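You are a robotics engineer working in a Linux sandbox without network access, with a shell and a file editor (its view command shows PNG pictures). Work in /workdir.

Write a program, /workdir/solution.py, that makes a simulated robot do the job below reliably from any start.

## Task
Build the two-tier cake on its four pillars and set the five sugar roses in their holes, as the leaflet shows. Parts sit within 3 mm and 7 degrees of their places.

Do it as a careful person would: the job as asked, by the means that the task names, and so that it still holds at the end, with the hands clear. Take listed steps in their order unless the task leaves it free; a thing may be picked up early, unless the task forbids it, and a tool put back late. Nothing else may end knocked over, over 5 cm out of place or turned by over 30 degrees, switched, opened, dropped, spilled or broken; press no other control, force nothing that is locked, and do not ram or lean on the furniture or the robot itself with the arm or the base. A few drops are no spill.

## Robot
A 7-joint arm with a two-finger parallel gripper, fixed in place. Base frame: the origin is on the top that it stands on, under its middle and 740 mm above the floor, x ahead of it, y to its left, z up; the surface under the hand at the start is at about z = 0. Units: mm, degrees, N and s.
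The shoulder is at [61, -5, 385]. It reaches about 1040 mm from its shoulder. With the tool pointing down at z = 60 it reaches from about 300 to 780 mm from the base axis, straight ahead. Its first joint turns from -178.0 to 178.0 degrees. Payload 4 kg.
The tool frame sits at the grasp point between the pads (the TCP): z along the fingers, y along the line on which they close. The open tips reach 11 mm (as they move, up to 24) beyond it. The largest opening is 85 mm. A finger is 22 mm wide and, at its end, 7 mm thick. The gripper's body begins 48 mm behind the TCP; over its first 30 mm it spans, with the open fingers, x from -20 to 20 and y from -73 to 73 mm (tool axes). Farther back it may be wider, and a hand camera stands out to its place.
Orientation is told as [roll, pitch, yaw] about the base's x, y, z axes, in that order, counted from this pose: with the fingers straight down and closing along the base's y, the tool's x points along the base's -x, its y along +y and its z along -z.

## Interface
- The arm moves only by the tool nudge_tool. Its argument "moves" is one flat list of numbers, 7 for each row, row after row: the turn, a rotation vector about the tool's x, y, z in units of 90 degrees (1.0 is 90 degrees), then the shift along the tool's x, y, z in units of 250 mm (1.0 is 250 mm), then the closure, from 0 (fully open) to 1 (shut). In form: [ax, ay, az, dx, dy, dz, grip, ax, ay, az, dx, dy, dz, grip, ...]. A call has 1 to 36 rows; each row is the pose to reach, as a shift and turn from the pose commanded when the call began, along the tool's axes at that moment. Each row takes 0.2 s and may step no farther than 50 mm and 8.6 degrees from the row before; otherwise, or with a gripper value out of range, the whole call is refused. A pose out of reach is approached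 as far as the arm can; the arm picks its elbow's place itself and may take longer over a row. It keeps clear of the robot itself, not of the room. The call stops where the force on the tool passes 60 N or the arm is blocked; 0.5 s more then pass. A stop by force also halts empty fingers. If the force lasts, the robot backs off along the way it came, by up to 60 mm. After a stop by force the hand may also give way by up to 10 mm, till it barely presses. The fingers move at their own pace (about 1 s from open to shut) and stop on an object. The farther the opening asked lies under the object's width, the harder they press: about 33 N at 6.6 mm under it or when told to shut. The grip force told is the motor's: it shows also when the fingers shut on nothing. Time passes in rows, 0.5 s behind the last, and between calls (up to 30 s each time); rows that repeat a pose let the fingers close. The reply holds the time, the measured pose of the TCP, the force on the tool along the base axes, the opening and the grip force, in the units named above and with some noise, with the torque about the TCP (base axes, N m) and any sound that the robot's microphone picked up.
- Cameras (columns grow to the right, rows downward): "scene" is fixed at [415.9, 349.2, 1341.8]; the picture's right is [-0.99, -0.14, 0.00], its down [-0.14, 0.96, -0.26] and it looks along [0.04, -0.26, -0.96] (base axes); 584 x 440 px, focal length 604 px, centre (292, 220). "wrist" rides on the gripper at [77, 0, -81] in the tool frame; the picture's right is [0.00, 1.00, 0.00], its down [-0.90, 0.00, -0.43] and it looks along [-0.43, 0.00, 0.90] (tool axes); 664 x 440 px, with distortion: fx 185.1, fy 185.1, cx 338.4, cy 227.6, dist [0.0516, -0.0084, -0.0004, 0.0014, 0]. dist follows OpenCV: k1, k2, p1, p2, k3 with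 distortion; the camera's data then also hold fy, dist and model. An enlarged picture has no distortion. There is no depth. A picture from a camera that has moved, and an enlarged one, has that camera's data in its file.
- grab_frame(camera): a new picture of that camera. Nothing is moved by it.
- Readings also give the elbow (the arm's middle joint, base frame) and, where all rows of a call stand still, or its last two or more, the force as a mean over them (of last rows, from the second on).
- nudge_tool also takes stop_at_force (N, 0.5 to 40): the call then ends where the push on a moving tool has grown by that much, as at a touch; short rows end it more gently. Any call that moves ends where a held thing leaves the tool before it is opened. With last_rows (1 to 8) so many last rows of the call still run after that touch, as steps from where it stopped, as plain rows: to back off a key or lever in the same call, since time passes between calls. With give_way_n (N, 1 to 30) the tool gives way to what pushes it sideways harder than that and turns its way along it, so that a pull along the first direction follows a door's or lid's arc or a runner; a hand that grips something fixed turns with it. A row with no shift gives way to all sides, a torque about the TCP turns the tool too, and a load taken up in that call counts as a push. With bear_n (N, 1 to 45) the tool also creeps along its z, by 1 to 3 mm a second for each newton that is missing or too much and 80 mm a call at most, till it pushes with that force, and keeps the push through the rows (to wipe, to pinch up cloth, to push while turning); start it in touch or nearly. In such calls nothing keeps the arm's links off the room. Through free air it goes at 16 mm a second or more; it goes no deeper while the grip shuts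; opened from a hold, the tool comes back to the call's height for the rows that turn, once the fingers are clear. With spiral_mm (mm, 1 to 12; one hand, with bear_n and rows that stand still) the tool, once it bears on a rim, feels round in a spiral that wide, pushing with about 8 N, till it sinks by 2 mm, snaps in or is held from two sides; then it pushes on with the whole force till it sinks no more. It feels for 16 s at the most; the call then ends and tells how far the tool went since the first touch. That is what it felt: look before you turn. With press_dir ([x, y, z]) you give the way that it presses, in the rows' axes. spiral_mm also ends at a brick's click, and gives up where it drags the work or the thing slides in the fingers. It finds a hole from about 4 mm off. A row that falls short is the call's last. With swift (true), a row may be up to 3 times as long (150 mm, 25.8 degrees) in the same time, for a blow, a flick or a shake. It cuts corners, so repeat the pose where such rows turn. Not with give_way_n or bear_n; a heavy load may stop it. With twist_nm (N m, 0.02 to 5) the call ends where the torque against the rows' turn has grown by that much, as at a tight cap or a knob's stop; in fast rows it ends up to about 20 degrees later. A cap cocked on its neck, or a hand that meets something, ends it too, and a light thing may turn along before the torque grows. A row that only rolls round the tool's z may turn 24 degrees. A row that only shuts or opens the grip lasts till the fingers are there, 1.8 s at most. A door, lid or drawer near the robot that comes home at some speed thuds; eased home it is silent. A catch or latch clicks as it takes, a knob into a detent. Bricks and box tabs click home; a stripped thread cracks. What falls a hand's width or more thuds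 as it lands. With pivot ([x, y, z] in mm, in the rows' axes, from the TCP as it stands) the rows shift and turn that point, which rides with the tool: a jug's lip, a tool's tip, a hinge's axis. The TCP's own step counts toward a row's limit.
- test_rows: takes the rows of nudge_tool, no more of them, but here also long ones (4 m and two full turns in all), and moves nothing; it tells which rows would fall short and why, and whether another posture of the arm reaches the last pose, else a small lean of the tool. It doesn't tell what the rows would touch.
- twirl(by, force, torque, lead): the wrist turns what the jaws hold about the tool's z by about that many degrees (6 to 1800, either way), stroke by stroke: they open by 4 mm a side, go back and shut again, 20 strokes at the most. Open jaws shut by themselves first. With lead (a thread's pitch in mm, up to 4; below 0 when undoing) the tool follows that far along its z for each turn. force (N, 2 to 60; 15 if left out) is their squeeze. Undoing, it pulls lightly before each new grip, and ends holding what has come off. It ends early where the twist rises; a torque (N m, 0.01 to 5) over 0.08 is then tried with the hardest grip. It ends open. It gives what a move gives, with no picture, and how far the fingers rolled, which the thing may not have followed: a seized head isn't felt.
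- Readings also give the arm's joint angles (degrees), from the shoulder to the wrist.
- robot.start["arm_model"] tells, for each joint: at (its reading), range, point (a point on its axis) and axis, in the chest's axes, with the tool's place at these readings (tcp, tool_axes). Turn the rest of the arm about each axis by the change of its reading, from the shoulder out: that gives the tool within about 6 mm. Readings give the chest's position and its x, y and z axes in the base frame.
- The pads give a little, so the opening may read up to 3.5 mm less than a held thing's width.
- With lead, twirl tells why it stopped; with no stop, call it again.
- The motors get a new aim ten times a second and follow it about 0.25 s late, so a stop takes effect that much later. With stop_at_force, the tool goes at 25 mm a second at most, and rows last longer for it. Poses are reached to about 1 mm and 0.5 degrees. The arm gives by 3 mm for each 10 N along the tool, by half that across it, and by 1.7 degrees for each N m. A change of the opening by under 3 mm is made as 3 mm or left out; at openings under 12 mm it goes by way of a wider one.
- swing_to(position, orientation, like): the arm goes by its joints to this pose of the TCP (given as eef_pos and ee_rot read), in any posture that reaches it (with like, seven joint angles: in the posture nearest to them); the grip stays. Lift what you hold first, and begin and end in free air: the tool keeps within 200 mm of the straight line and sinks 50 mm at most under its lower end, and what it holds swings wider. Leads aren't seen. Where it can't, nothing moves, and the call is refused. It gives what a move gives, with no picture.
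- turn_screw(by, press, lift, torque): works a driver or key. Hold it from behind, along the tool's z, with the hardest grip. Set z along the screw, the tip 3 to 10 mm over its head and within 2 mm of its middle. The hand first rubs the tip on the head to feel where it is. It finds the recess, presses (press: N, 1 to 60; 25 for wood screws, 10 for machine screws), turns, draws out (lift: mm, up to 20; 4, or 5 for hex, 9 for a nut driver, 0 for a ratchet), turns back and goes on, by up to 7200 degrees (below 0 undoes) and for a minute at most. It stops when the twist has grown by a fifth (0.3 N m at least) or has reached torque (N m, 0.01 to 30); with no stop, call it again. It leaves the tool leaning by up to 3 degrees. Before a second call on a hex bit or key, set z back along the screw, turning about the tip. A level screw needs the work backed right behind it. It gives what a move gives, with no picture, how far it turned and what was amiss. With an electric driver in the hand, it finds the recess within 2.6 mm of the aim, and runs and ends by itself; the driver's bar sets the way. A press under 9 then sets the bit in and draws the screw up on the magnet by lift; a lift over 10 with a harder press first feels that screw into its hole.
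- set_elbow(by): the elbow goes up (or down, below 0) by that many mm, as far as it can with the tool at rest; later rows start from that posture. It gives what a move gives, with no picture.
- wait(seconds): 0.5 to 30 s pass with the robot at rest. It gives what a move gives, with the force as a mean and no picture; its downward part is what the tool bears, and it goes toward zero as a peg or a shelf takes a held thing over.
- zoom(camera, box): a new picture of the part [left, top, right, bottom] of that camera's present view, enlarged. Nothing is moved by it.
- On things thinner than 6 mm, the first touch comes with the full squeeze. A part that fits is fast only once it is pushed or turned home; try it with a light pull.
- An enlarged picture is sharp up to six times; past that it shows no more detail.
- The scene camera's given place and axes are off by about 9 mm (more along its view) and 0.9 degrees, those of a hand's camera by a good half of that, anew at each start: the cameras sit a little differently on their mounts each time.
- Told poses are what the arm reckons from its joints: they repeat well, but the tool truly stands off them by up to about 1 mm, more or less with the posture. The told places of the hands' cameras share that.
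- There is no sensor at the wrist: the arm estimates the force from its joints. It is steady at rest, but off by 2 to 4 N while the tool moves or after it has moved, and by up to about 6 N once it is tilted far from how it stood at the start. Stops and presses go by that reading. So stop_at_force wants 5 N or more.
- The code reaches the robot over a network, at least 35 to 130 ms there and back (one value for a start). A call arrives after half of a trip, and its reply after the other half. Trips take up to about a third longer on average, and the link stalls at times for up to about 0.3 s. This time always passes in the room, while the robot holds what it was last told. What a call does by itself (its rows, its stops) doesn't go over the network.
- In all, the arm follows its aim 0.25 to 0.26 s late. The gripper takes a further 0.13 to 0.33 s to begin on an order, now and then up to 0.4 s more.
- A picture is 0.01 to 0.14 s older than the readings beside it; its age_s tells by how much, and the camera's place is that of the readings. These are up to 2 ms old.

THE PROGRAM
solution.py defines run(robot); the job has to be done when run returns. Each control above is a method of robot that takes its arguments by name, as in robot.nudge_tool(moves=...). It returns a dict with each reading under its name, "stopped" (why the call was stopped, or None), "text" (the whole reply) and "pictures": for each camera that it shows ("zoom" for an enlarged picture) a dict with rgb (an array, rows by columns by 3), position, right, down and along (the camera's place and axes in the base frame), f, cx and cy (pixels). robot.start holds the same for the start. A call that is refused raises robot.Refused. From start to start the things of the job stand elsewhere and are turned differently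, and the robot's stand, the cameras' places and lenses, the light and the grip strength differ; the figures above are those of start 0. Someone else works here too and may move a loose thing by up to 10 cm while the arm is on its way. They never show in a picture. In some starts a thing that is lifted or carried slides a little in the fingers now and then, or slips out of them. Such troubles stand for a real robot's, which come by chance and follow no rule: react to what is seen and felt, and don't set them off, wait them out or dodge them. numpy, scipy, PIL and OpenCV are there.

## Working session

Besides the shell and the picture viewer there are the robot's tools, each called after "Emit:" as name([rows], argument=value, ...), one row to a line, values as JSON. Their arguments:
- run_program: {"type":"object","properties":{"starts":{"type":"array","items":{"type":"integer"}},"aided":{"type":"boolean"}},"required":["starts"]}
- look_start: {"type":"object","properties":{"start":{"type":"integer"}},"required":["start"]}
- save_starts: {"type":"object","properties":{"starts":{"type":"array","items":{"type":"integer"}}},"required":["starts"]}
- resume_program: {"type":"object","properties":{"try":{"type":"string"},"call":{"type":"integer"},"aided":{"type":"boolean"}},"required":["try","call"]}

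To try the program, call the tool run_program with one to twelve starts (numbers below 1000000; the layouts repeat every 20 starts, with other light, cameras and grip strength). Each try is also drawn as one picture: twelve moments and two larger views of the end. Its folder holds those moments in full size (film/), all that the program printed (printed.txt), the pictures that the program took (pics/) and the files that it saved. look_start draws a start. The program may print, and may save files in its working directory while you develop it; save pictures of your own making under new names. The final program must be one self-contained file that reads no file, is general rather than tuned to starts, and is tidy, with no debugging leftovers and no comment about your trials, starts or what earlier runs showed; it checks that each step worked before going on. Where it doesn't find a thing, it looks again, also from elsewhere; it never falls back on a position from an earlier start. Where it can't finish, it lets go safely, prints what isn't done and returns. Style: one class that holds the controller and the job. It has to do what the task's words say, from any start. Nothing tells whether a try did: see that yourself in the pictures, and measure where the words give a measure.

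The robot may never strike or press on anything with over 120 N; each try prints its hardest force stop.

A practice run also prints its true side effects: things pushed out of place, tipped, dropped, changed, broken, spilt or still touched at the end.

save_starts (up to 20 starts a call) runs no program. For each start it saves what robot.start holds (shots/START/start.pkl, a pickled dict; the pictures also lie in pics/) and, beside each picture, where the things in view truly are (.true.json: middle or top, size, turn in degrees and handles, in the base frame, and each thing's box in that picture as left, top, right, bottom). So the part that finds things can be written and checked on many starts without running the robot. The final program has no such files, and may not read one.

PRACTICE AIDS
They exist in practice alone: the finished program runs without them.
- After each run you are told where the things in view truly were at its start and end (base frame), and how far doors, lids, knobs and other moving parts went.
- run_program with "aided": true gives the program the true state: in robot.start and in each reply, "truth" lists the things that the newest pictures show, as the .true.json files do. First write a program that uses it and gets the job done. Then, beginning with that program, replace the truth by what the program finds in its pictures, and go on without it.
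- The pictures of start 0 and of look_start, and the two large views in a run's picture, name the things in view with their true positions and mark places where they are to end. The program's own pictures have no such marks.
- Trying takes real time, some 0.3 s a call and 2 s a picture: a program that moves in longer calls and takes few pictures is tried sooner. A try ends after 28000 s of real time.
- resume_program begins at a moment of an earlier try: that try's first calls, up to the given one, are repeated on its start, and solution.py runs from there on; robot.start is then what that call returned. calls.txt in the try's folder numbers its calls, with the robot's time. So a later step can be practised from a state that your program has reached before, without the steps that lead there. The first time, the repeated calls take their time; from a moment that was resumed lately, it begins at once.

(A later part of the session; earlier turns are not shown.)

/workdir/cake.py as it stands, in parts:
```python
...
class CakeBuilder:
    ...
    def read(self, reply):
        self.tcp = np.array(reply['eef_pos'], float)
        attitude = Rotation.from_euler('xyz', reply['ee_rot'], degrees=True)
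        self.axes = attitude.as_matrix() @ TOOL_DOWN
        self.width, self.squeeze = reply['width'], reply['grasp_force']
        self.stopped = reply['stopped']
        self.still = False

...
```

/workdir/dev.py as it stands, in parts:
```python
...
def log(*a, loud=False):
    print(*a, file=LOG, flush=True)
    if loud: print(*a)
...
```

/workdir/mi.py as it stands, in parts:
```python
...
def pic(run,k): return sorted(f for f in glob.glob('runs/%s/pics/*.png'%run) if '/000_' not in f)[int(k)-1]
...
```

View /workdir/tmp/a.png

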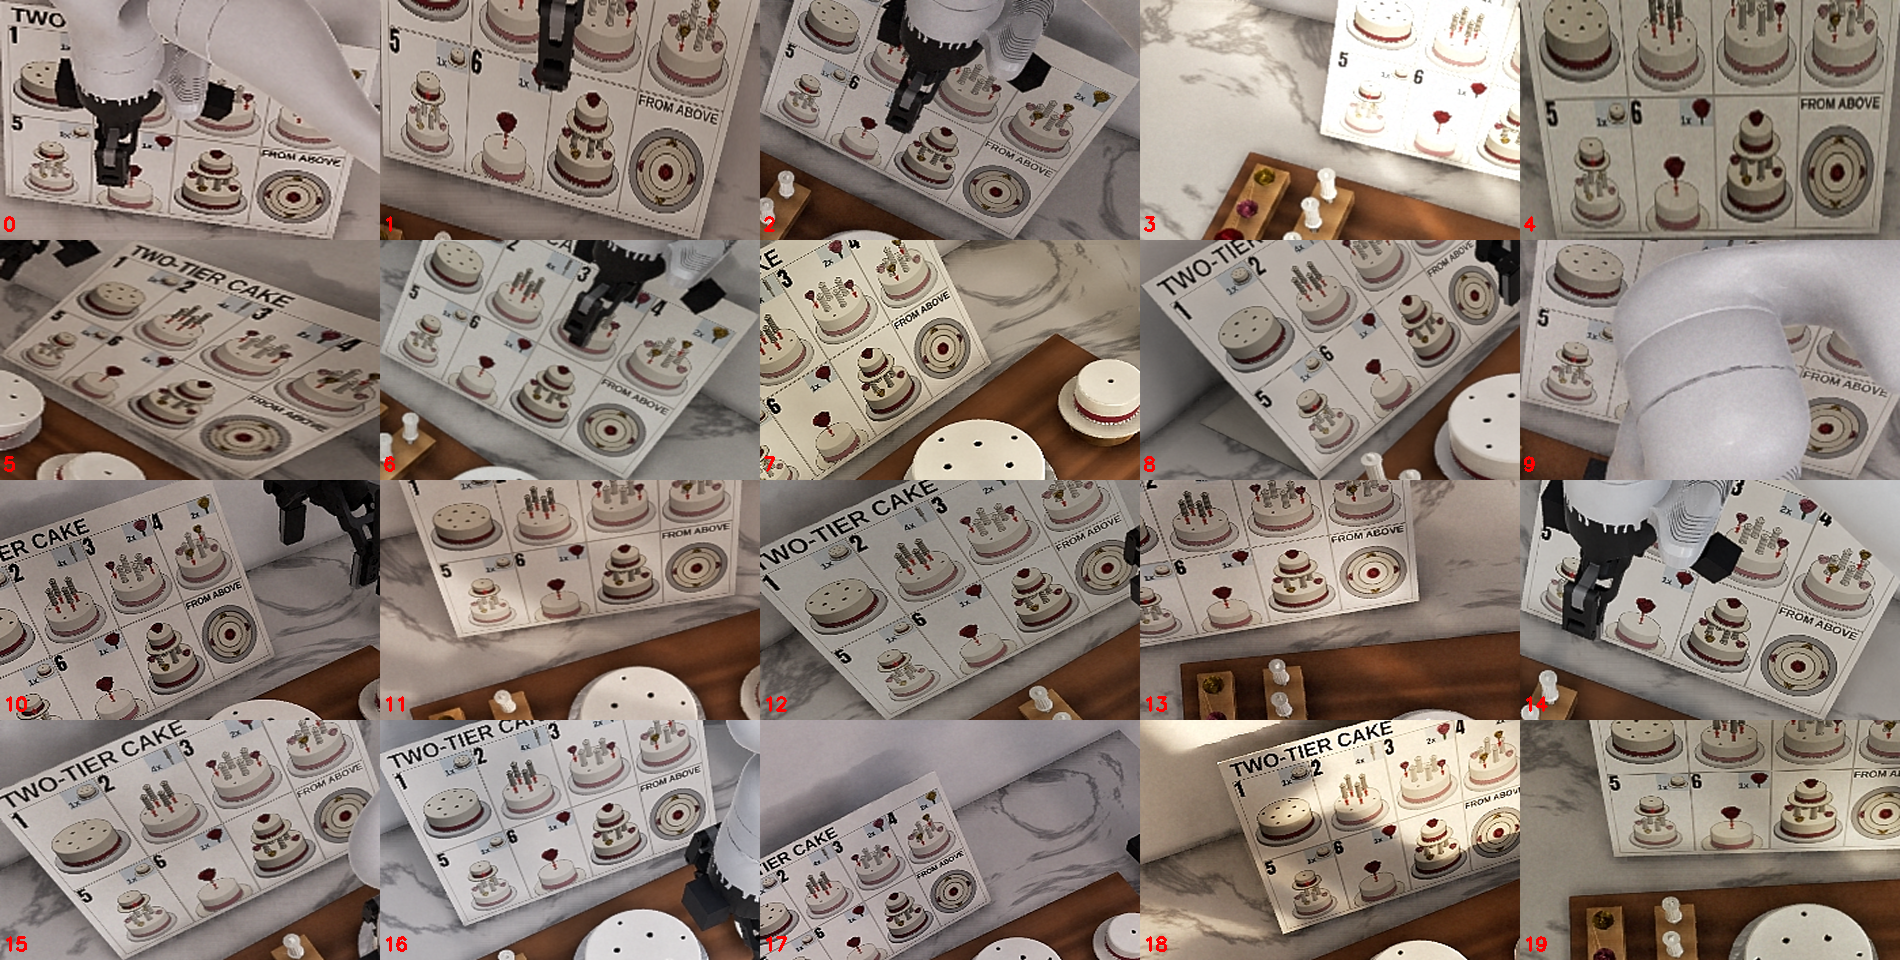

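Emit:
run_program(starts=[120,123,125,127,131,138,139,149], aided=true)

```text
start 120: the program ran to its end; ended at 414 s after 301 calls; force stops 0; side effects: none; picture: runs/057_start120/film.png
truly, at the start (base frame, mm): large iced cake middle [422.0, 44.0, 50.0], turned 95.0 degrees; cake pillar middle [588.0, 82.0, 73.0], turned -179.0 degrees; cake pillar middle [590.0, 33.0, 73.0], turned -179.0 degrees; cake pillar middle [591.0, -19.0, 73.0], turned -179.0 degrees; cake pillar middle [591.0, -68.0, 73.0], turned -179.0 degrees; pink sugar rose middle [677.0, 149.0, 39.0], turned -179.0 degrees; pink sugar rose middle [680.0, -16.0, 39.0], turned -179.0 degrees; yellow sugar rose middle [678.0, 94.0, 39.0], turned -179.0 degrees; yellow sugar rose middle [681.0, -71.0, 39.0], turned -179.0 degrees; small iced cake middle [224.0, 30.0, 74.0], turned -179.0 degrees; red sugar rose middle [679.0, 39.0, 42.0], turned -179.0 degrees; wooden pastry board middle [429.0, 34.0, 6.0], turned -179.0 degrees; beech riser middle [224.0, 30.0, 28.0], turned -179.0 degrees
truly, at the end (base frame, mm): large iced cake middle [422.0, 45.0, 50.0], turned 96.0 degrees; pink sugar rose middle [483.0, 51.0, 88.0], turned 110.0 degrees; yellow sugar rose middle [416.0, 106.0, 88.0], turned -174.0 degrees; small iced cake middle [422.0, 45.0, 169.0], turned -174.0 degrees; red sugar rose middle [422.0, 45.0, 203.0], turned 143.0 degrees; wooden pastry board middle [429.0, 34.0, 6.0], turned -179.0 degrees; pillar holder middle [588.0, 7.0, 29.0], turned -179.0 degrees; beech riser middle [224.0, 30.0, 28.0], turned -179.0 degrees; rose holder middle [677.0, 39.0, 25.0], turned -179.0 degrees
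STOP 258 354.9 [284.6, 33.1, 205.4] 70.8 3.6 [0.2, -2.2, -2.6] stopped in row 6: the held t
SLID 261 small tier [ 4.3 -0.7  7.9] tilt 0 est err [-0.4 -0.2  2. ]
tier_seated 276 True [  0.   0. 119.] 0 0.0
The cake is built.
t 413.8 calls 301 pics 68

start 123: the program ran to its end; ended at 396 s after 300 calls; force stops 0; side effects: none; picture: runs/057_start123/film.png
truly, at the start (base frame, mm): large iced cake middle [447.0, 97.0, 50.0], turned -11.0 degrees; cake pillar middle [615.0, 118.0, 73.0], turned 178.0 degrees; cake pillar middle [614.0, 69.0, 73.0], turned 178.0 degrees; cake pillar middle [612.0, 17.0, 73.0], turned 178.0 degrees; cake pillar middle [610.0, -32.0, 73.0], turned 178.0 degrees; pink sugar rose middle [707.0, 180.0, 39.0], turned 178.0 degrees; pink sugar rose middle [701.0, 15.0, 39.0], turned 178.0 degrees; yellow sugar rose middle [705.0, 125.0, 39.0], turned 178.0 degrees; yellow sugar rose middle [700.0, -40.0, 39.0], turned 178.0 degrees; small iced cake middle [248.0, 85.0, 74.0], turned 178.0 degrees; red sugar rose middle [703.0, 70.0, 42.0], turned 178.0 degrees; tiered cake leaflet middle [461.0, -260.0, 133.0], turned -179.0 degrees; pillar holder middle [612.0, 43.0, 29.0], turned 178.0 degrees; wooden pastry board middle [453.0, 78.0, 6.0], turned 178.0 degrees
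truly, at the end (base frame, mm): large iced cake middle [447.0, 96.0, 50.0], turned -11.0 degrees; cake pillar middle [427.0, 126.0, 92.0], turned 34.0 degrees; cake pillar middle [417.0, 77.0, 92.0], turned 122.0 degrees; pink sugar rose middle [387.0, 109.0, 88.0], turned 78.0 degrees; pink sugar rose middle [507.0, 84.0, 88.0], turned 79.0 degrees; yellow sugar rose middle [460.0, 157.0, 88.0], turned 146.0 degrees; yellow sugar rose middle [434.0, 36.0, 88.0], turned 153.0 degrees; small iced cake middle [447.0, 97.0, 169.0], turned 169.0 degrees; red sugar rose middle [446.0, 97.0, 203.0], turned 133.0 degrees; wooden pastry board middle [453.0, 78.0, 6.0], turned 178.0 degrees; pillar holder middle [612.0, 43.0, 29.0], turned 178.0 degrees; beech riser middle [248.0, 85.0, 28.0], turned 178.0 degrees; rose holder middle [703.0, 70.0, 25.0], turned 178.0 degrees
tier_seated 275 True [  0.   1. 119.] 0 0.0
The cake is built.
t 395.7 calls 300 pics 68

start 125: the program ran to its end; ended at 632 s after 463 calls; force stops 0; side effects: none; picture: runs/057_start125/film.png
truly, at the start (base frame, mm): large iced cake middle [444.0, -46.0, 50.0], turned -178.0 degrees; cake pillar middle [601.0, 35.0, 73.0], turned -178.0 degrees; cake pillar middle [604.0, -14.0, 73.0], turned -178.0 degrees; cake pillar middle [606.0, -66.0, 73.0], turned -178.0 degrees; cake pillar middle [607.0, -115.0, 73.0], turned -178.0 degrees; pink sugar rose middle [689.0, 103.0, 39.0], turned -178.0 degrees; pink sugar rose middle [695.0, -62.0, 39.0], turned -178.0 degrees; yellow sugar rose middle [691.0, 48.0, 39.0], turned -178.0 degrees; yellow sugar rose middle [697.0, -117.0, 39.0], turned -178.0 degrees; small iced cake middle [238.0, -23.0, 74.0], turned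 -178.0 degrees; red sugar rose middle [693.0, -7.0, 42.0], turned -178.0 degrees; pillar holder middle [604.0, -40.0, 29.0], turned -178.0 degrees; wooden pastry board middle [443.0, -16.0, 6.0], turned -178.0 degrees; rose holder middle [693.0, -7.0, 25.0], turned -178.0 degrees
truly, at the end (base frame, mm): large iced cake middle [445.0, -48.0, 50.0], turned -178.0 degrees; cake pillar middle [419.0, -24.0, 92.0], turned 25.0 degrees; cake pillar middle [421.0, -74.0, 92.0], turned 167.0 degrees; cake pillar middle [469.0, -22.0, 92.0], turned 14.0 degrees; cake pillar middle [472.0, -73.0, 92.0], turned 136.0 degrees; pink sugar rose middle [384.0, -50.0, 88.0], turned 94.0 degrees; pink sugar rose middle [507.0, -46.0, 88.0], turned 91.0 degrees; yellow sugar rose middle [443.0, 13.0, 88.0], turned -178.0 degrees; yellow sugar rose middle [448.0, -110.0, 88.0], turned -175.0 degrees; small iced cake middle [445.0, -48.0, 169.0], turned -178.0 degrees; red sugar rose middle [694.0, -7.0, 42.0], turned -178.0 degrees; wooden pastry board middle [443.0, -15.0, 6.0], turned -178.0 degrees; pillar holder middle [605.0, -41.0, 29.0], turned -178.0 degrees; beech riser middle [238.0, -22.0, 28.0], turned -178.0 degrees; rose holder middle [693.0, -7.0, 25.0], turned -178.0 degrees
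SLID 68 pillar [-1.1 -0.7  3.8] tilt 1 est err [0.3 0.1 1.2]
SLID 174 pink rose [-1.4 -0.1  0.8] tilt 3 est err [0.3 0.1 1.5]
SLID 256 small tier [ 4.4 -0.5 12.8] tilt 0 est err [1.2 0.1 1.7]
STOP 257 330.9 [238.2, -22.5, 99.8] 78.4 11.3 [-0.1, 1.5, 0.1] stopped in row 1: the held t
grip_tier 260 False 85.0 0.0
tier 271 [237.8 -21.6  44.7] [-0.2  0.4  0.7] 0
STOP 284 375.4 [236.8, -20.1, 97.8] 78.4 5.3 [0.9, 1.6, -1.0] stopped in row 7: the held t
SLID 287 small tier [ 5.8  0.4 11.3] tilt 0 est err [0.7 0.4 1.5]
grip_tier 291 False 85.0 0.1
tier 302 [236.3 -20.2  44.6] [ 0.3 -0.2  0.6] 0
STOP 314 421.8 [235.4, -18.6, 98.5] 75.6 2.6 [0.6, 2.1, -0.5] stopped in row 6: the held t
SLID 317 small tier [ 5.2 -0.4 11.3] tilt 0 est err [0.2 0.8 1.2]
grip_tier 320 False 85.0 0.0
tier 331 [235.9 -19.   44.4] [-0.1  0.   0.4] 0
STOP 347 473.1 [235.3, -17.9, 136.8] 71.0 2.4 [-0.7, 0.7, -3.7] stopped in row 4: the held t
feet 367 pic 78 err 41.5
tier_seated 367 False [  0.   1. 119.] 0 2.0
feet 376 pic 81 err -45.0
tier 376 [444.1 -48.5 138.6] [-0.9 -1.5 -0.4] 0
STOP 395 546.1 [443.5, -46.4, 187.0] 71.0 2.3 [0.5, 0.8, -3.5] stopped in row 4: the held t
tier_seated 417 False [ -1.   1. 117.] 0 41.0
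tier 426 [443.7 -49.2 136.6] [-0.3 -2.2 -0.4] 0
SLID 444 small tier [ 2.4 -0.9  3.6] tilt 2 est err [ 0.1 -0.1  1.5]
STOP 447 608.2 [443.6, -46.8, 197.4] 71.0 1.9 [0.4, 2.1, -3.2] stopped in row 2: the held t
feet 462 pic 99 err -15.1
tier_seated 462 False [  0.   0. 119.] 0 0.0
Stopped: the small tier could not be seated. Not done: small tier, red rose.
t 631.5 calls 463 pics 99

start 127: the program ran to its end; ended at 531 s after 401 calls; force stops 0; side effects: none; picture: runs/057_start127/film.png
truly, at the start (base frame, mm): large iced cake middle [488.0, -69.0, 50.0], turned -178.0 degrees; cake pillar middle [645.0, 12.0, 73.0], turned -178.0 degrees; cake pillar middle [648.0, -36.0, 73.0], turned -178.0 degrees; cake pillar middle [650.0, -89.0, 73.0], turned -178.0 degrees; cake pillar middle [651.0, -138.0, 73.0], turned -178.0 degrees; pink sugar rose middle [732.0, 81.0, 39.0], turned -178.0 degrees; pink sugar rose middle [739.0, -84.0, 39.0], turned -178.0 degrees; yellow sugar rose middle [735.0, 26.0, 39.0], turned -178.0 degrees; yellow sugar rose middle [741.0, -139.0, 39.0], turned -178.0 degrees; small iced cake middle [282.0, -47.0, 74.0], turned -178.0 degrees; red sugar rose middle [737.0, -29.0, 42.0], turned -178.0 degrees; tiered cake leaflet middle [514.0, -332.0, 133.0], turned -179.0 degrees
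truly, at the end (base frame, mm): large iced cake middle [487.0, -68.0, 50.0], turned -179.0 degrees; cake pillar middle [461.0, -44.0, 92.0], turned 46.0 degrees; cake pillar middle [462.0, -94.0, 92.0], turned 106.0 degrees; cake pillar middle [511.0, -43.0, 92.0], turned 141.0 degrees; pink sugar rose middle [425.0, -69.0, 88.0], turned 76.0 degrees; pink sugar rose middle [548.0, -67.0, 88.0], turned 91.0 degrees; yellow sugar rose middle [486.0, -6.0, 88.0], turned -179.0 degrees; small iced cake middle [487.0, -69.0, 169.0], turned -177.0 degrees; red sugar rose middle [487.0, -69.0, 203.0], turned 137.0 degrees; wooden pastry board middle [487.0, -39.0, 6.0], turned -178.0 degrees; pillar holder middle [650.0, -62.0, 29.0], turned -179.0 degrees; tiered cake leaflet middle [514.0, -332.0, 133.0], turned -179.0 degrees; beech riser middle [282.0, -47.0, 28.0], turned -178.0 degrees; rose holder middle [738.0, -29.0, 25.0], turned -178.0 degrees
SLID 171 pink rose [-1.5 -0.4  0.9] tilt 3 est err [2.1 0.9 1. ]
SLID 254 small tier [ 5.2  0.5 11.7] tilt 0 est err [-0.2  0.4  0.3]
grip_tier 258 False 85.1 0.1
tier 269 [282.6 -44.1  44. ] [ 0.6  2.9 -0. ] 0
feet 304 pic 67 err -31.0
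tier_seated 304 False [  0.  -1. 119.] 0 0.0
feet 313 pic 70 err 2.3
tier 313 [488.  -68.9 137.4] [-0.   0.1 -1.6] 0
SLID 327 small tier [ 2.4 -0.7  6.4] tilt 3 est err [0.  1.4 4. ]
grip_tier 330 False 85.1 0.0
tier 341 [486.5 -69.4 136.9] [-0.5 -0.4 -2.1] 0
tier_seated 376 True [  0.   0. 119.] 0 2.0
The cake is built.
t 531.4 calls 401 pics 88

start 131: the program ran to its end; ended at 396 s after 305 calls; force stops 0; side effects: none; picture: runs/057_start131/film.png
truly, at the start (base frame, mm): large iced cake middle [350.0, 273.0, 50.0], turned -130.0 degrees; cake pillar middle [396.0, 444.0, 73.0], turned -130.0 degrees; cake pillar middle [434.0, 413.0, 73.0], turned -130.0 degrees; cake pillar middle [474.0, 379.0, 73.0], turned -130.0 degrees; cake pillar middle [511.0, 347.0, 73.0], turned -130.0 degrees; pink sugar rose middle [404.0, 554.0, 39.0], turned -130.0 degrees; pink sugar rose middle [530.0, 448.0, 39.0], turned -130.0 degrees; yellow sugar rose middle [446.0, 519.0, 39.0], turned -130.0 degrees; yellow sugar rose middle [572.0, 413.0, 39.0], turned -130.0 degrees; small iced cake middle [195.0, 136.0, 74.0], turned -130.0 degrees; red sugar rose middle [488.0, 484.0, 42.0], turned -130.0 degrees; tiered cake leaflet middle [563.0, 65.0, 133.0], turned -138.0 degrees; pillar holder middle [453.0, 395.0, 29.0], turned -130.0 degrees; wooden pastry board middle [327.0, 292.0, 6.0], turned -130.0 degrees; beech riser middle [195.0, 136.0, 28.0], turned -130.0 degrees; rose holder middle [488.0, 484.0, 25.0], turned -130.0 degrees
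truly, at the end (base frame, mm): large iced cake middle [351.0, 273.0, 50.0], turned -130.0 degrees; pink sugar rose middle [311.0, 226.0, 88.0], turned 137.0 degrees; pink sugar rose middle [390.0, 320.0, 88.0], turned 140.0 degrees; yellow sugar rose middle [304.0, 312.0, 88.0], turned -130.0 degrees; small iced cake middle [350.0, 273.0, 169.0], turned -130.0 degrees; red sugar rose middle [350.0, 273.0, 203.0], turned -175.0 degrees; wooden pastry board middle [327.0, 292.0, 6.0], turned -130.0 degrees; pillar holder middle [454.0, 396.0, 29.0], turned -130.0 degrees; beech riser middle [195.0, 136.0, 28.0], turned -130.0 degrees; tiered cake leaflet middle [563.0, 65.0, 133.0], turned -138.0 degrees; rose holder middle [488.0, 484.0, 25.0], turned -130.0 degrees
SLID 174 pink rose [1.4 0.8 0.7] tilt 3 est err [-0.4 -0.4  2.5]
tier_seated 280 True [ -1.   0. 119.] 0 0.0
The cake is built.
t 396.4 calls 305 pics 68

start 138: the program ran to its end; ended at 392 s after 300 calls; force stops 0; side effects: none; picture: runs/057_start138/film.png
truly, at the start (base frame, mm): large iced cake middle [440.0, -16.0, 50.0], turned -178.0 degrees; cake pillar middle [597.0, 65.0, 73.0], turned -178.0 degrees; cake pillar middle [600.0, 17.0, 73.0], turned -178.0 degrees; cake pillar middle [602.0, -36.0, 73.0], turned -178.0 degrees; cake pillar middle [603.0, -84.0, 73.0], turned -178.0 degrees; pink sugar rose middle [685.0, 134.0, 39.0], turned -178.0 degrees; pink sugar rose middle [691.0, -31.0, 39.0], turned -178.0 degrees; yellow sugar rose middle [687.0, 79.0, 39.0], turned -178.0 degrees; yellow sugar rose middle [693.0, -86.0, 39.0], turned -178.0 degrees; small iced cake middle [234.0, 7.0, 74.0], turned -178.0 degrees; red sugar rose middle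 [689.0, 24.0, 42.0], turned -178.0 degrees; wooden pastry board middle [439.0, 14.0, 6.0], turned -178.0 degrees; beech riser middle [234.0, 7.0, 28.0], turned -178.0 degrees
truly, at the end (base frame, mm): large iced cake middle [441.0, -15.0, 50.0], turned -178.0 degrees; pink sugar rose middle [503.0, -13.0, 88.0], turned 94.0 degrees; yellow sugar rose middle [439.0, 46.0, 88.0], turned -161.0 degrees; small iced cake middle [442.0, -15.0, 169.0], turned -178.0 degrees; red sugar rose middle [441.0, -16.0, 203.0], turned 137.0 degrees; wooden pastry board middle [439.0, 14.0, 6.0], turned -178.0 degrees; pillar holder middle [602.0, -10.0, 29.0], turned -178.0 degrees; beech riser middle [234.0, 7.0, 28.0], turned -178.0 degrees; tiered cake leaflet middle [359.0, -298.0, 133.0], turned 178.0 degrees; rose holder middle [688.0, 24.0, 25.0], turned -178.0 degrees
SLID 196 yellow rose [ 0.2  0.2 -3.7] tilt 1 est err [-0.6 -0.5 -0.6]
SLID 200 yellow rose [-0.2  0.2 -3.8] tilt 3 est err [-0.4  0.6 -0.3]
feet 275 pic 62 err 2.3
tier_seated 275 True [  1.   0. 119.] 0 0.0
The cake is built.
t 391.8 calls 300 pics 68

start 139: the program ran to its end; ended at 393 s after 303 calls; force stops 0; side effects: none; picture: runs/057_start139/film.png
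truly, at the start (base frame, mm): large iced cake middle [368.0, 303.0, 50.0], turned -130.0 degrees; cake pillar middle [414.0, 473.0, 73.0], turned -130.0 degrees; cake pillar middle [452.0, 443.0, 73.0], turned -130.0 degrees; cake pillar middle [492.0, 409.0, 73.0], turned -130.0 degrees; cake pillar middle [529.0, 376.0, 73.0], turned -130.0 degrees; pink sugar rose middle [423.0, 584.0, 39.0], turned -130.0 degrees; pink sugar rose middle [549.0, 477.0, 39.0], turned -130.0 degrees; yellow sugar rose middle [465.0, 549.0, 39.0], turned -130.0 degrees; yellow sugar rose middle [591.0, 442.0, 39.0], turned -130.0 degrees; small iced cake middle [212.0, 166.0, 74.0], turned -130.0 degrees; red sugar rose middle [507.0, 513.0, 42.0], turned -130.0 degrees; wooden pastry board middle [345.0, 322.0, 6.0], turned -130.0 degrees; beech riser middle [212.0, 166.0, 28.0], turned -130.0 degrees
truly, at the end (base frame, mm): large iced cake middle [367.0, 304.0, 50.0], turned -131.0 degrees; pink sugar rose middle [327.0, 258.0, 88.0], turned 139.0 degrees; pink sugar rose middle [408.0, 351.0, 88.0], turned 141.0 degrees; yellow sugar rose middle [321.0, 344.0, 88.0], turned -131.0 degrees; small iced cake middle [367.0, 304.0, 169.0], turned -130.0 degrees; red sugar rose middle [367.0, 304.0, 203.0], turned -176.0 degrees; wooden pastry board middle [345.0, 322.0, 6.0], turned -130.0 degrees; pillar holder middle [472.0, 425.0, 29.0], turned -130.0 degrees; beech riser middle [212.0, 166.0, 28.0], turned -130.0 degrees; tiered cake leaflet middle [604.0, 137.0, 133.0], turned -132.0 degrees; rose holder middle [506.0, 512.0, 25.0], turned -130.0 degrees
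tier_seated 278 True [  0.   0. 119.] 0 1.0
The cake is built.
t 393.0 calls 303 pics 70

start 149: the program ran to its end; ended at 393 s after 300 calls; force stops 0; side effects: none; picture: runs/057_start149/film.png
truly, at the start (base frame, mm): large iced cake middle [489.0, 43.0, 50.0], turned 178.0 degrees; cake pillar middle [652.0, 111.0, 73.0], turned 178.0 degrees; cake pillar middle [651.0, 62.0, 73.0], turned 178.0 degrees; cake pillar middle [648.0, 10.0, 73.0], turned 178.0 degrees; cake pillar middle [646.0, -39.0, 73.0], turned 178.0 degrees; pink sugar rose middle [745.0, 172.0, 39.0], turned 178.0 degrees; pink sugar rose middle [738.0, 7.0, 39.0], turned 178.0 degrees; yellow sugar rose middle [742.0, 117.0, 39.0], turned 178.0 degrees; yellow sugar rose middle [735.0, -48.0, 39.0], turned 178.0 degrees; small iced cake middle [285.0, 81.0, 74.0], turned 178.0 degrees; red sugar rose middle [740.0, 62.0, 42.0], turned 178.0 degrees; tiered cake leaflet middle [446.0, -243.0, 133.0], turned -177.0 degrees; wooden pastry board middle [490.0, 73.0, 6.0], turned 178.0 degrees; pillar holder middle [649.0, 36.0, 29.0], turned 178.0 degrees; beech riser middle [285.0, 81.0, 28.0], turned 178.0 degrees
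truly, at the end (base frame, mm): large iced cake middle [488.0, 44.0, 50.0], turned 178.0 degrees; cake pillar middle [514.0, 68.0, 92.0], turned 136.0 degrees; pink sugar rose middle [550.0, 43.0, 88.0], turned 88.0 degrees; yellow sugar rose middle [491.0, 105.0, 88.0], turned 180.0 degrees; small iced cake middle [488.0, 43.0, 169.0], turned 177.0 degrees; red sugar rose middle [488.0, 43.0, 203.0], turned 132.0 degrees; wooden pastry board middle [490.0, 73.0, 6.0], turned 178.0 degrees; pillar holder middle [650.0, 36.0, 29.0], turned 177.0 degrees; beech riser middle [285.0, 81.0, 28.0], turned 178.0 degrees; tiered cake leaflet middle [446.0, -243.0, 133.0], turned -177.0 degrees; rose holder middle [739.0, 62.0, 25.0], turned 178.0 degrees
SLID 260 small tier [ 3.1 -1.   8.1] tilt 1 est err [-0.   0.2  0.9]
tier_seated 275 True [  0.  -1. 119.] 0 -1.0
The cake is built.
t 393.2 calls 300 pics 68
```

```bash
cd /workdir; cat mi.py | head -20; python3 - <<'EOF'
import mi,cv2,numpy as np
L=[('057_start125',78),('057_start125',81),('057_start125',99),('057_start127',67),('057_start127',70),('057_start138',62)]
ims=[cv2.imread(mi.pic(*a)) for a in L]
cv2.imwrite('tmp/a.png',np.vstack([np.hstack(ims[:3]),np.hstack(ims[3:])]))
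EOF
```

```text
import sys,glob,cv2,numpy as np
def pic(run,k): return sorted(f for f in glob.glob('runs/%s/pics/*.png'%run) if '/000_' not in f)[int(k)-1]
if __name__=='__main__':
  run,nc,sc=sys.argv[1],int(sys.argv[2]),float(sys.argv[3]); ims=[]
  for k in sys.argv[4:]:
    r=run
    if ':' in k: r,k=k.split(':')
    im=cv2.imread(pic(r,k)); im=cv2.resize(im,None,fx=sc,fy=sc,interpolation=cv2.INTER_AREA if sc<1 else cv2.INTER_CUBIC)
    cv2.putText(im,r[-6:]+' '+k,(4,14),0,0.5,(0,255,0),1); ims.append(im)
  from ds import sheet
  sheet(ims,nc)
```

View /workdir/tmp/a.png

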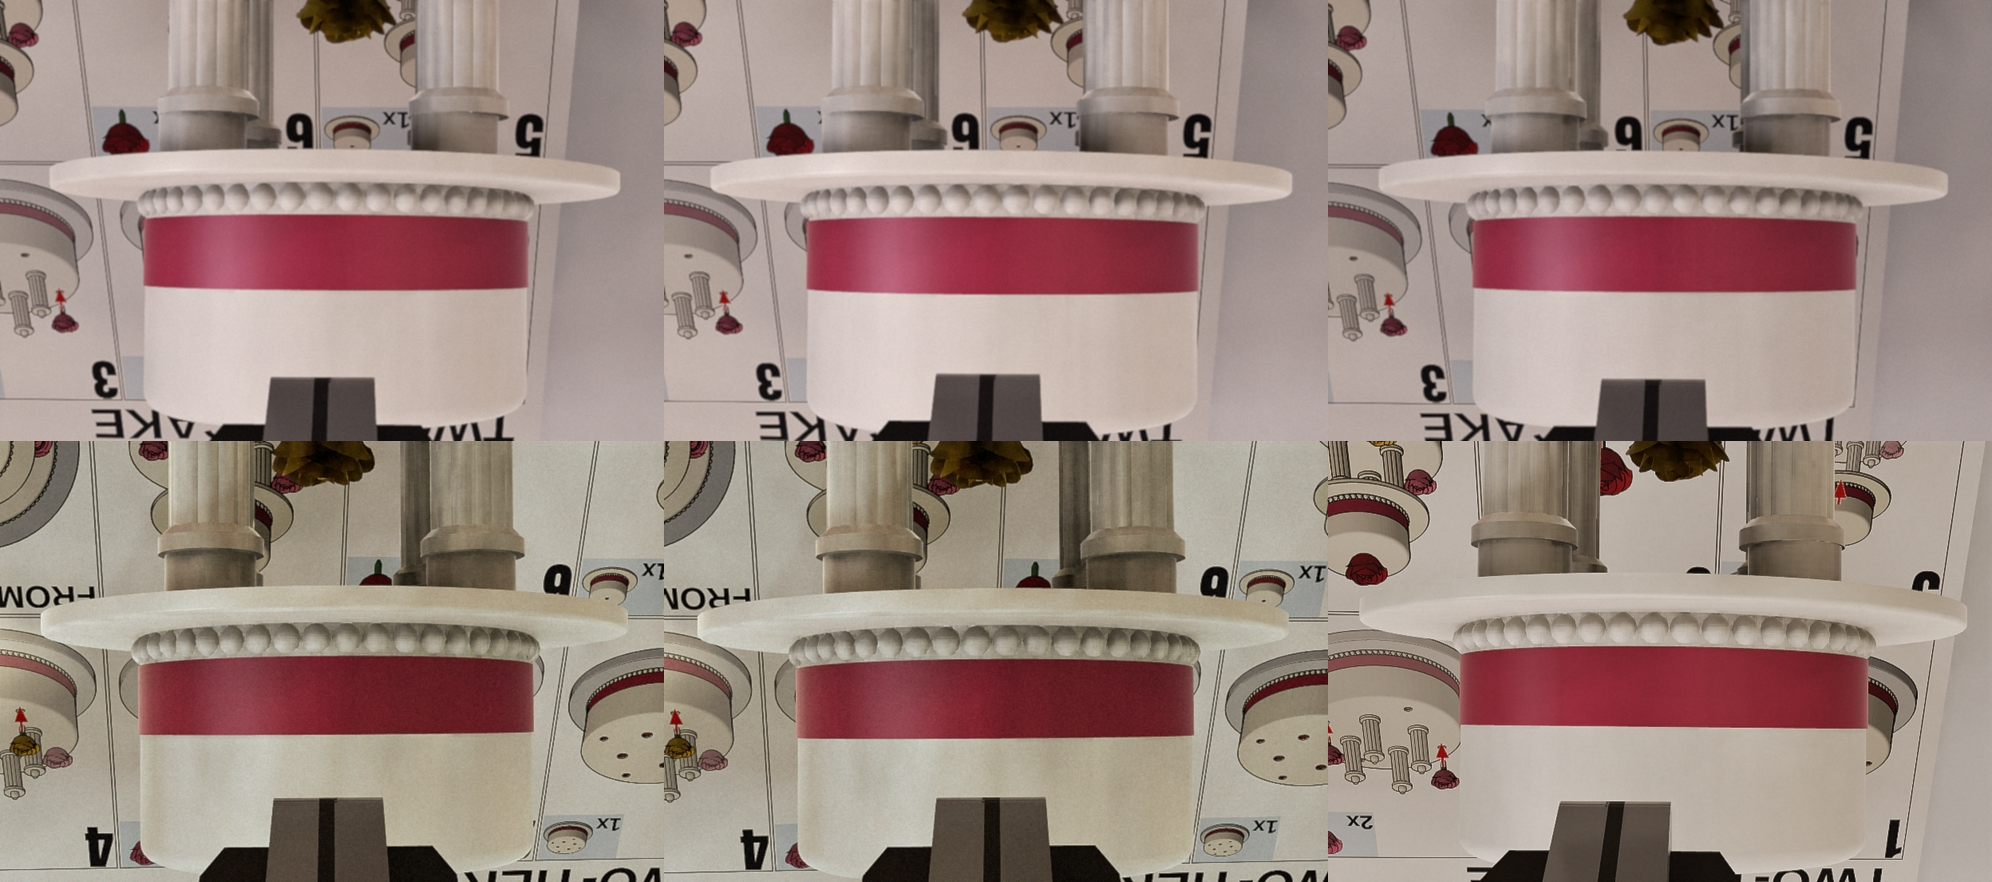

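```bash
cd /workdir; awk '/^tier 2[34]/{f=1} f' runs/057_start125/log.txt | sed -n 1,75p | cut -c1-170
```

```text
tier 242 [239.4 -21.6  45.4] [1.4 1.4 1.4] 0
    243 nudge_tool 313.0 [239.3, -21.5, 190.7] 85.0 0.0 [1.0, 1.1, 0.5] 
    244 nudge_tool 313.9 [238.9, -20.9, 136.7] 85.0 0.0 [0.3, 1.8, -0.3] 
spot_tier 246 pic 57 [238.7 -21.8  45.7] 0.0 0.57 (array([0.7, 1.2, 1.7]), 0, -178.0)
    247 nudge_tool 316.5 [238.4, -21.6, 125.0] 85.0 0.1 [0.6, 2.4, 0.1] 
    248 nudge_tool 319.1 [238.7, -21.1, 86.9] 85.0 0.1 [-0.4, 1.0, 0.6] 
lower 248 left 0.7 [238.7 -21.1  86.9]
    249 nudge_tool 320.2 [238.9, -21.4, 87.8] 73.8 7.4 [-0.7, 0.1, 4.0] 
    254 nudge_tool 328.7 [238.4, -21.4, 99.1] 66.5 9.6 [-0.5, 1.5, -3.8] 
held 256 pic 58 small tier d 1.3 [20.4 -0.9 50.1] [0.3 0. ] err [1.2 0.1 1.7] 0 70.7
SLID 256 small tier [ 4.4 -0.5 12.8] tilt 0 est err [1.2 0.1 1.7]
    257 nudge_tool 330.9 [238.2, -22.5, 99.8] 78.4 11.3 [-0.1, 1.5, 0.1] stopped in row 1: the held thing left the tool; the commande
STOP 257 330.9 [238.2, -22.5, 99.8] 78.4 11.3 [-0.1, 1.5, 0.1] stopped in row 1: the held t
lower 257 left 0.8 [238.2 -22.5  99.8]
    258 nudge_tool 332.2 [238.1, -22.3, 99.1] 77.7 1.1 [-0.6, 1.8, -0.6] 
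    259 nudge_tool 333.4 [238.2, -22.2, 100.1] 85.0 0.1 [-0.6, 1.8, -0.1] 
    260 nudge_tool 336.6 [238.1, -22.6, 149.7] 85.0 0.0 [0.2, 1.7, -0.5] 
grip_tier 260 False 85.0 0.0
    261 nudge_tool 337.7 [238.1, -22.4, 191.3] 85.0 0.0 [0.7, 2.5, 0.2] 
    262 nudge_tool 339.7 [369.8, -28.7, 255.7] 85.0 0.1 [-0.2, 0.9, -0.5] 
    263 nudge_tool 343.1 [499.7, -36.2, 320.0] 85.0 0.1 [0.3, 1.9, -0.7] 
spot_tier 266 pic 60 [237.8 -21.6  44.7] 0.0 0.50 (array([-0.2,  0.3,  0.7]), 0, -178.0)
    267 nudge_tool 349.0 [271.9, 108.8, 198.9] 0.0 16.4 [-0.6, -1.0, 0.0] 
    268 nudge_tool 350.5 [272.2, 108.8, 104.6] 0.0 16.4 [-1.0, 0.5, -1.2] 
    271 nudge_tool 353.2 [271.7, 108.3, 199.3] 0.0 16.4 [-0.5, 0.4, -0.8] 
feet 271 pic 61 err 0.8
tier 271 [237.8 -21.6  44.7] [-0.2  0.4  0.7] 0
    272 nudge_tool 357.4 [237.6, -21.2, 190.5] 85.0 0.1 [-1.0, 1.8, -0.2] 
    273 nudge_tool 358.6 [237.7, -21.4, 136.7] 85.0 0.0 [-0.3, 1.3, 0.9] 
spot_tier 275 pic 62 [237.2 -20.   43.9] 0.1 0.49 (array([-0.8,  2. , -0.1]), 0, -178.0)
    276 nudge_tool 361.0 [237.4, -19.4, 124.6] 85.0 0.1 [-0.4, 2.0, 0.4] 
    277 nudge_tool 363.6 [236.5, -19.8, 86.4] 85.0 0.1 [0.8, 2.1, -0.4] 
lower 277 left 0.8 [236.5 -19.8  86.4]
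    278 nudge_tool 365.7 [236.9, -20.2, 86.7] 71.8 2.5 [0.3, 2.0, 1.2] 
    284 nudge_tool 375.4 [236.8, -20.1, 97.8] 78.4 5.3 [0.9, 1.6, -1.0] stopped in row 7: the held thing left the tool; the commande
STOP 284 375.4 [236.8, -20.1, 97.8] 78.4 5.3 [0.9, 1.6, -1.0] stopped in row 7: the held t
    285 nudge_tool 376.7 [237.0, -20.1, 98.7] 71.0 1.1 [0.7, 1.2, -0.8] 
held 287 pic 63 small tier d 1.4 [21.2 -0.7 48.8] [ 0.1 -0.1] err [0.7 0.4 1.5] 0 78.0
SLID 287 small tier [ 5.8  0.4 11.3] tilt 0 est err [0.7 0.4 1.5]
    288 nudge_tool 379.4 [235.4, -19.4, 98.7] 72.1 2.6 [1.1, 1.1, -0.9] 
lower 288 left 0.2 [235.4 -19.4  98.7]
    289 nudge_tool 380.6 [235.3, -19.3, 98.6] 77.3 0.8 [0.5, 1.7, -1.0] 
    290 nudge_tool 381.7 [235.3, -19.3, 98.6] 85.0 0.1 [0.6, 1.2, -1.1] 
    291 nudge_tool 384.9 [235.3, -19.4, 148.6] 85.0 0.1 [-0.3, 1.2, 0.2] 
grip_tier 291 False 85.0 0.1
    292 nudge_tool 386.1 [235.3, -19.6, 190.7] 85.0 0.1 [-0.5, 1.0, -1.4] 
    293 nudge_tool 388.0 [367.8, -27.5, 255.4] 85.0 0.0 [0.1, 0.4, -0.2] 
    294 nudge_tool 391.4 [499.6, -36.8, 320.0] 85.0 0.1 [0.2, 0.7, -0.6] 
spot_tier 297 pic 65 [236.3 -20.2  44.6] 0.0 0.49 (array([ 0.3, -0.2,  0.6]), 0, -178.0)
    298 nudge_tool 397.0 [270.8, 110.3, 199.9] 0.0 16.8 [-0.8, -0.1, -0.3] 
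    299 nudge_tool 398.5 [270.8, 110.6, 104.7] 0.0 16.7 [-1.0, 0.3, -1.2] 
    302 nudge_tool 401.2 [270.5, 110.1, 199.5] 0.0 16.7 [-0.4, -0.4, -0.3] 
feet 302 pic 66 err 0.8
tier 302 [236.3 -20.2  44.6] [ 0.3 -0.2  0.6] 0
    303 nudge_tool 405.5 [235.5, -20.4, 190.2] 84.7 0.0 [-0.6, 0.7, -1.0] 
    304 nudge_tool 406.4 [236.0, -20.4, 136.2] 84.7 0.0 [-0.7, 1.1, 0.0] 
spot_tier 306 pic 67 [235.4 -19.1  43.9] 0.1 0.48 (array([-0.5,  0.9, -0.1]), 0, -178.0)
    307 nudge_tool 408.8 [235.2, -19.0, 124.2] 84.7 0.0 [0.7, 0.7, 0.3] 
    308 nudge_tool 411.4 [235.6, -18.7, 86.1] 84.7 0.1 [-0.2, 0.8, -0.1] 
lower 308 left 0.4 [235.6 -18.7  86.1]
    309 nudge_tool 413.6 [235.7, -18.9, 86.5] 71.0 2.7 [-0.6, 1.3, 3.0] 
    314 nudge_tool 421.8 [235.4, -18.6, 98.5] 75.6 2.6 [0.6, 2.1, -0.5] stopped in row 6: the held thing left the tool; the commande
STOP 314 421.8 [235.4, -18.6, 98.5] 75.6 2.6 [0.6, 2.1, -0.5] stopped in row 6: the held t
    315 nudge_tool 422.6 [235.5, -18.7, 98.7] 70.7 7.3 [-0.1, 1.1, 0.6] 
held 317 pic 68 small tier d 1.0 [19.8 -0.8 49.2] [0.4 0. ] err [0.2 0.8 1.2] 0 80.1
SLID 317 small tier [ 5.2 -0.4 11.3] tilt 0 est err [0.2 0.8 1.2]
    318 nudge_tool 425.2 [235.6, -18.8, 98.1] 77.3 1.0 [0.0, 2.0, -1.5] 
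    319 nudge_tool 426.4 [235.7, -18.8, 98.1] 85.0 0.1 [0.5, 1.7, -0.6] 
    320 nudge_tool 429.6 [235.6, -18.9, 148.7] 85.0 0.0 [0.3, 1.6, -0.4] 
grip_tier 320 False 85.0 0.0
    321 nudge_tool 430.7 [235.3, -19.7, 190.9] 85.0 0.1 [0.5, 1.5, -0.5] 
    322 nudge_tool 432.7 [367.8, -27.7, 255.7] 85.0 0.1 [-0.2, 0.3, 0.0] 
    323 nudge_tool 436.1 [499.9, -37.3, 320.3] 85.0 0.1 [-0.6, 0.7, -1.0] 
spot_tier 326 pic 70 [235.9 -19.   44.4] 0.1 0.48 (array([-0.1, -0. ,  0.4]), 0, 179.0)
    327 nudge_tool 441.7 [270.1, 110.9, 199.0] 0.0 16.9 [0.1, 0.1, -1.0] 
```

```bash
cd /workdir; cat exp.py; python3 - <<'EOF'
import glob,re
for r in sorted(glob.glob('runs/04[359]_*')+glob.glob('runs/05[57]_*')):
    try: L=open(r+'/log.txt').read().split('\n')
    except: continue
    shut=[float(m.group(1)) for l in L if (m:=re.search(r'\] 0\.\d ([\d.]+) \[',l))]
    if not shut: continue
    i=[k for k,l in enumerate(L) if l.startswith('tier ')]
    seq=[]
    for l in L[i[0]:] if i else []:
        m=re.search(r'^\s+\d+ nudge_tool \S+ \[.*?, ([\d.]+)\] ([\d.]+) ([\d.]+) \[',l)
        if m and 55<float(m.group(2))<83: seq.append('%s/%s'%m.groups()[1:])
        if len(seq)>5: break
    print(r[5:],shut[0],' '.join(seq),'FAIL' if any('grip_tier' in l and 'False' in l for l in L) else '')
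EOF
```

```text
class Exp(Dev):
    def run(s):
        s.survey(); s.calibrate(); rnd = np.random.default_rng(int(s.cake[0]))
        out = []
        for kind in (PINK, YELLOW, RED, PILLAR):
            s.fetch_exp(kind, rnd, out)
        pickle.dump(out, open('exp.pkl', 'wb'))
    def gripped(s):
        s.ref = dict(pic=s.robot.pics + 1, tcp=s.tcp, axes=s.axes, tip=s.held.tip, axis=s.held.axis)
        super().gripped(); raise StopIteration
    def fetch_exp(s, kind, rnd, out):
        try: s.fetch(kind); return
        except StopIteration: pass
        tip, _ = s.held_now(); tcp0, ax0 = s.aim; held0 = s.held
        for k in range(4):
            s.jaws(kind.width + 14)
            dx, dz, tilt = rnd.uniform(-6, 6), rnd.uniform(-2.5, 6) if kind is not PILLAR else rnd.uniform(-6, 8), rnd.uniform(-9, 9)
            if k == 0: dx = dz = tilt = 0
            if k == 1: tilt = 0
            ax = turn(tilt * ax0[:, 1]) @ ax0; p = tcp0 + dx * np.cross(ax0[:, 1], UP) + dz * UP
            s.move(p, ax, 4); s.jaws(0); s.wait()
            tt, ta = (tip - s.tcp) @ s.axes, UP @ s.axes
            s.move(p + 45 * UP, ax, 10); s.move(p + 150 * UP, ax)
            s.move(p + 150 * UP - 100 * way(s.board.bearing), turn([0, 0, rnd.uniform(-100, 60)]) @ ax)
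            s.held = held0; v = s.look_at_held()
            out.append(dict(kind=kind.name, ref=s.ref, pic=s.robot.pics, tcp=s.tcp, axes=s.axes, tip=held0.tip, axis=held0.axis, true_tip=tt, true_axis=ta, truth=s.robot.truth, width=s.width))
            s.measure_held(v, 2.5)
            print(kind.name, np.array([dx, dz, tilt]), 'err', s.held.tip - tt, '%.1f' % np.degrees(np.cross(s.held.axis, ta)[1]), 'score %.2f' % s.score)
            s.move(p + 150 * UP, ax); s.move(p + 45 * UP, ax); s.lower(p + 0.5 * UP, ax, 6)
        s.release()
def run(robot):
    d = Exp(Spy(robot))
    try: d.run()
    except Exception: traceback.print_exc()
043_start42 22.0 72.7/7.4 71.6/3.0 71.6/3.3 71.6/3.3 71.6/3.4 71.6/3.0 
043_start44 20.4 73.3/8.6 71.0/3.7 71.0/3.9 71.0/3.4 71.0/3.4 71.0/3.5 
043_start46 29.5 70.8/8.9 70.8/2.3 70.8/2.0 70.8/2.0 70.8/1.8 70.8/2.5 
043_start48 13.2 74.5/6.9 71.4/3.6 71.4/3.5 71.4/3.2 71.4/3.1 71.4/2.8 
043_start51 30.4 72.0/6.3 71.3/3.4 71.3/3.1 71.3/3.1 71.3/3.5 71.3/3.2 
045_start60 19.9 73.4/9.1 70.9/3.5 71.3/3.3 70.9/3.3 70.9/3.4 71.3/3.1 
045_start61 25.0 72.0/6.3 71.2/3.3 76.0/2.6 70.8/0.0 70.8/0.0 76.8/0.0 
045_start63 15.8 74.0/8.1 71.6/3.1 71.6/2.8 71.6/2.9 71.6/3.0 71.6/3.0 
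045_start65 17.1 64.8/0.1 73.6/7.6 71.8/2.7 71.8/3.6 71.8/2.8 71.8/3.3 
045_start67 24.2 80.8/0.0 72.8/8.0 70.8/3.9 70.8/3.2 70.8/3.0 70.8/3.4 
045_start69 20.8 72.0/5.6 71.3/3.4 71.3/3.5 71.3/3.0 71.3/3.1 71.3/3.2 
045_start70 15.9 73.6/7.9 71.2/3.7 71.2/3.1 71.2/3.3 71.2/3.1 71.2/3.5 
045_start72 17.7 57.5/0.2 73.1/7.8 71.5/3.2 71.5/2.9 71.5/2.9 71.5/3.1 
049_start46 29.7 80.4/0.0 75.3/16.3 70.5/4.2 69.9/2.9 69.9/2.9 69.9/3.7 
049_start53 16.9 73.4/6.2 75.1/1.9 71.7/0.4 70.4/0.0 70.4/0.0 70.4/0.2 
049_start61 25.7 72.4/7.5 71.2/3.0 71.2/3.1 71.2/3.3 71.2/2.9 72.4/6.5 
049_start69 17.5 74.0/8.5 71.3/3.1 71.3/2.9 71.3/2.9 71.3/3.4 72.7/7.0 
055_start104 14.4 75.3/9.4 71.8/3.0 71.8/3.0 71.8/3.0 71.8/3.0 72.2/4.9 
055_start106 31.3 71.5/7.3 71.3/3.3 71.3/3.7 71.3/3.2 71.3/3.7 72.0/7.7 
055_start112 22.7 72.9/8.1 71.0/2.5 71.0/2.9 71.0/2.7 71.0/2.9 72.2/6.7 
055_start113 20.8 71.2/10.9 71.5/3.1 71.5/3.0 71.5/3.1 71.5/3.0 71.2/5.8 
055_start114 17.5 74.9/9.9 71.1/3.5 71.1/2.6 71.1/2.7 71.1/3.4 71.4/4.7 
055_start115 13.7 74.8/8.3 71.7/2.8 72.0/3.1 72.0/3.2 72.0/3.2 73.1/5.6 
055_start116 32.9 72.0/6.8 71.3/3.2 71.3/3.0 71.3/3.2 71.3/3.1 71.6/6.3 
055_start117 16.6 73.6/8.7 71.6/2.9 71.6/3.2 71.6/2.7 71.6/3.0 72.8/5.4 
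057_start120 24.4 72.4/6.4 70.8/3.4 70.8/4.1 70.8/3.6 70.8/3.8 70.8/3.4 
057_start123 32.4 71.9/8.0 71.3/3.1 71.3/3.3 71.3/2.8 71.3/3.3 71.6/6.8 
057_start125 15.8 73.8/7.4 66.5/9.6 78.4/11.3 77.7/1.1 71.8/2.5 78.4/5.3 FAIL
057_start127 18.9 73.3/7.1 72.7/7.7 71.3/2.6 77.6/1.0 72.7/7.0 71.3/2.0 FAIL
057_start131 16.0 70.8/7.2 71.3/2.9 71.3/2.5 71.3/2.7 71.3/2.8 72.0/5.4 
057_start138 22.8 72.4/7.0 71.3/3.3 71.3/3.3 71.3/3.0 71.3/3.4 72.0/5.9 
057_start139 24.5 72.0/7.0 71.3/3.3 71.3/3.0 71.3/3.3 71.3/3.5 71.5/5.0 
057_start149 20.3 73.3/8.4 71.8/3.0 71.8/3.1 71.4/2.9 71.8/2.7 72.9/7.9 
```

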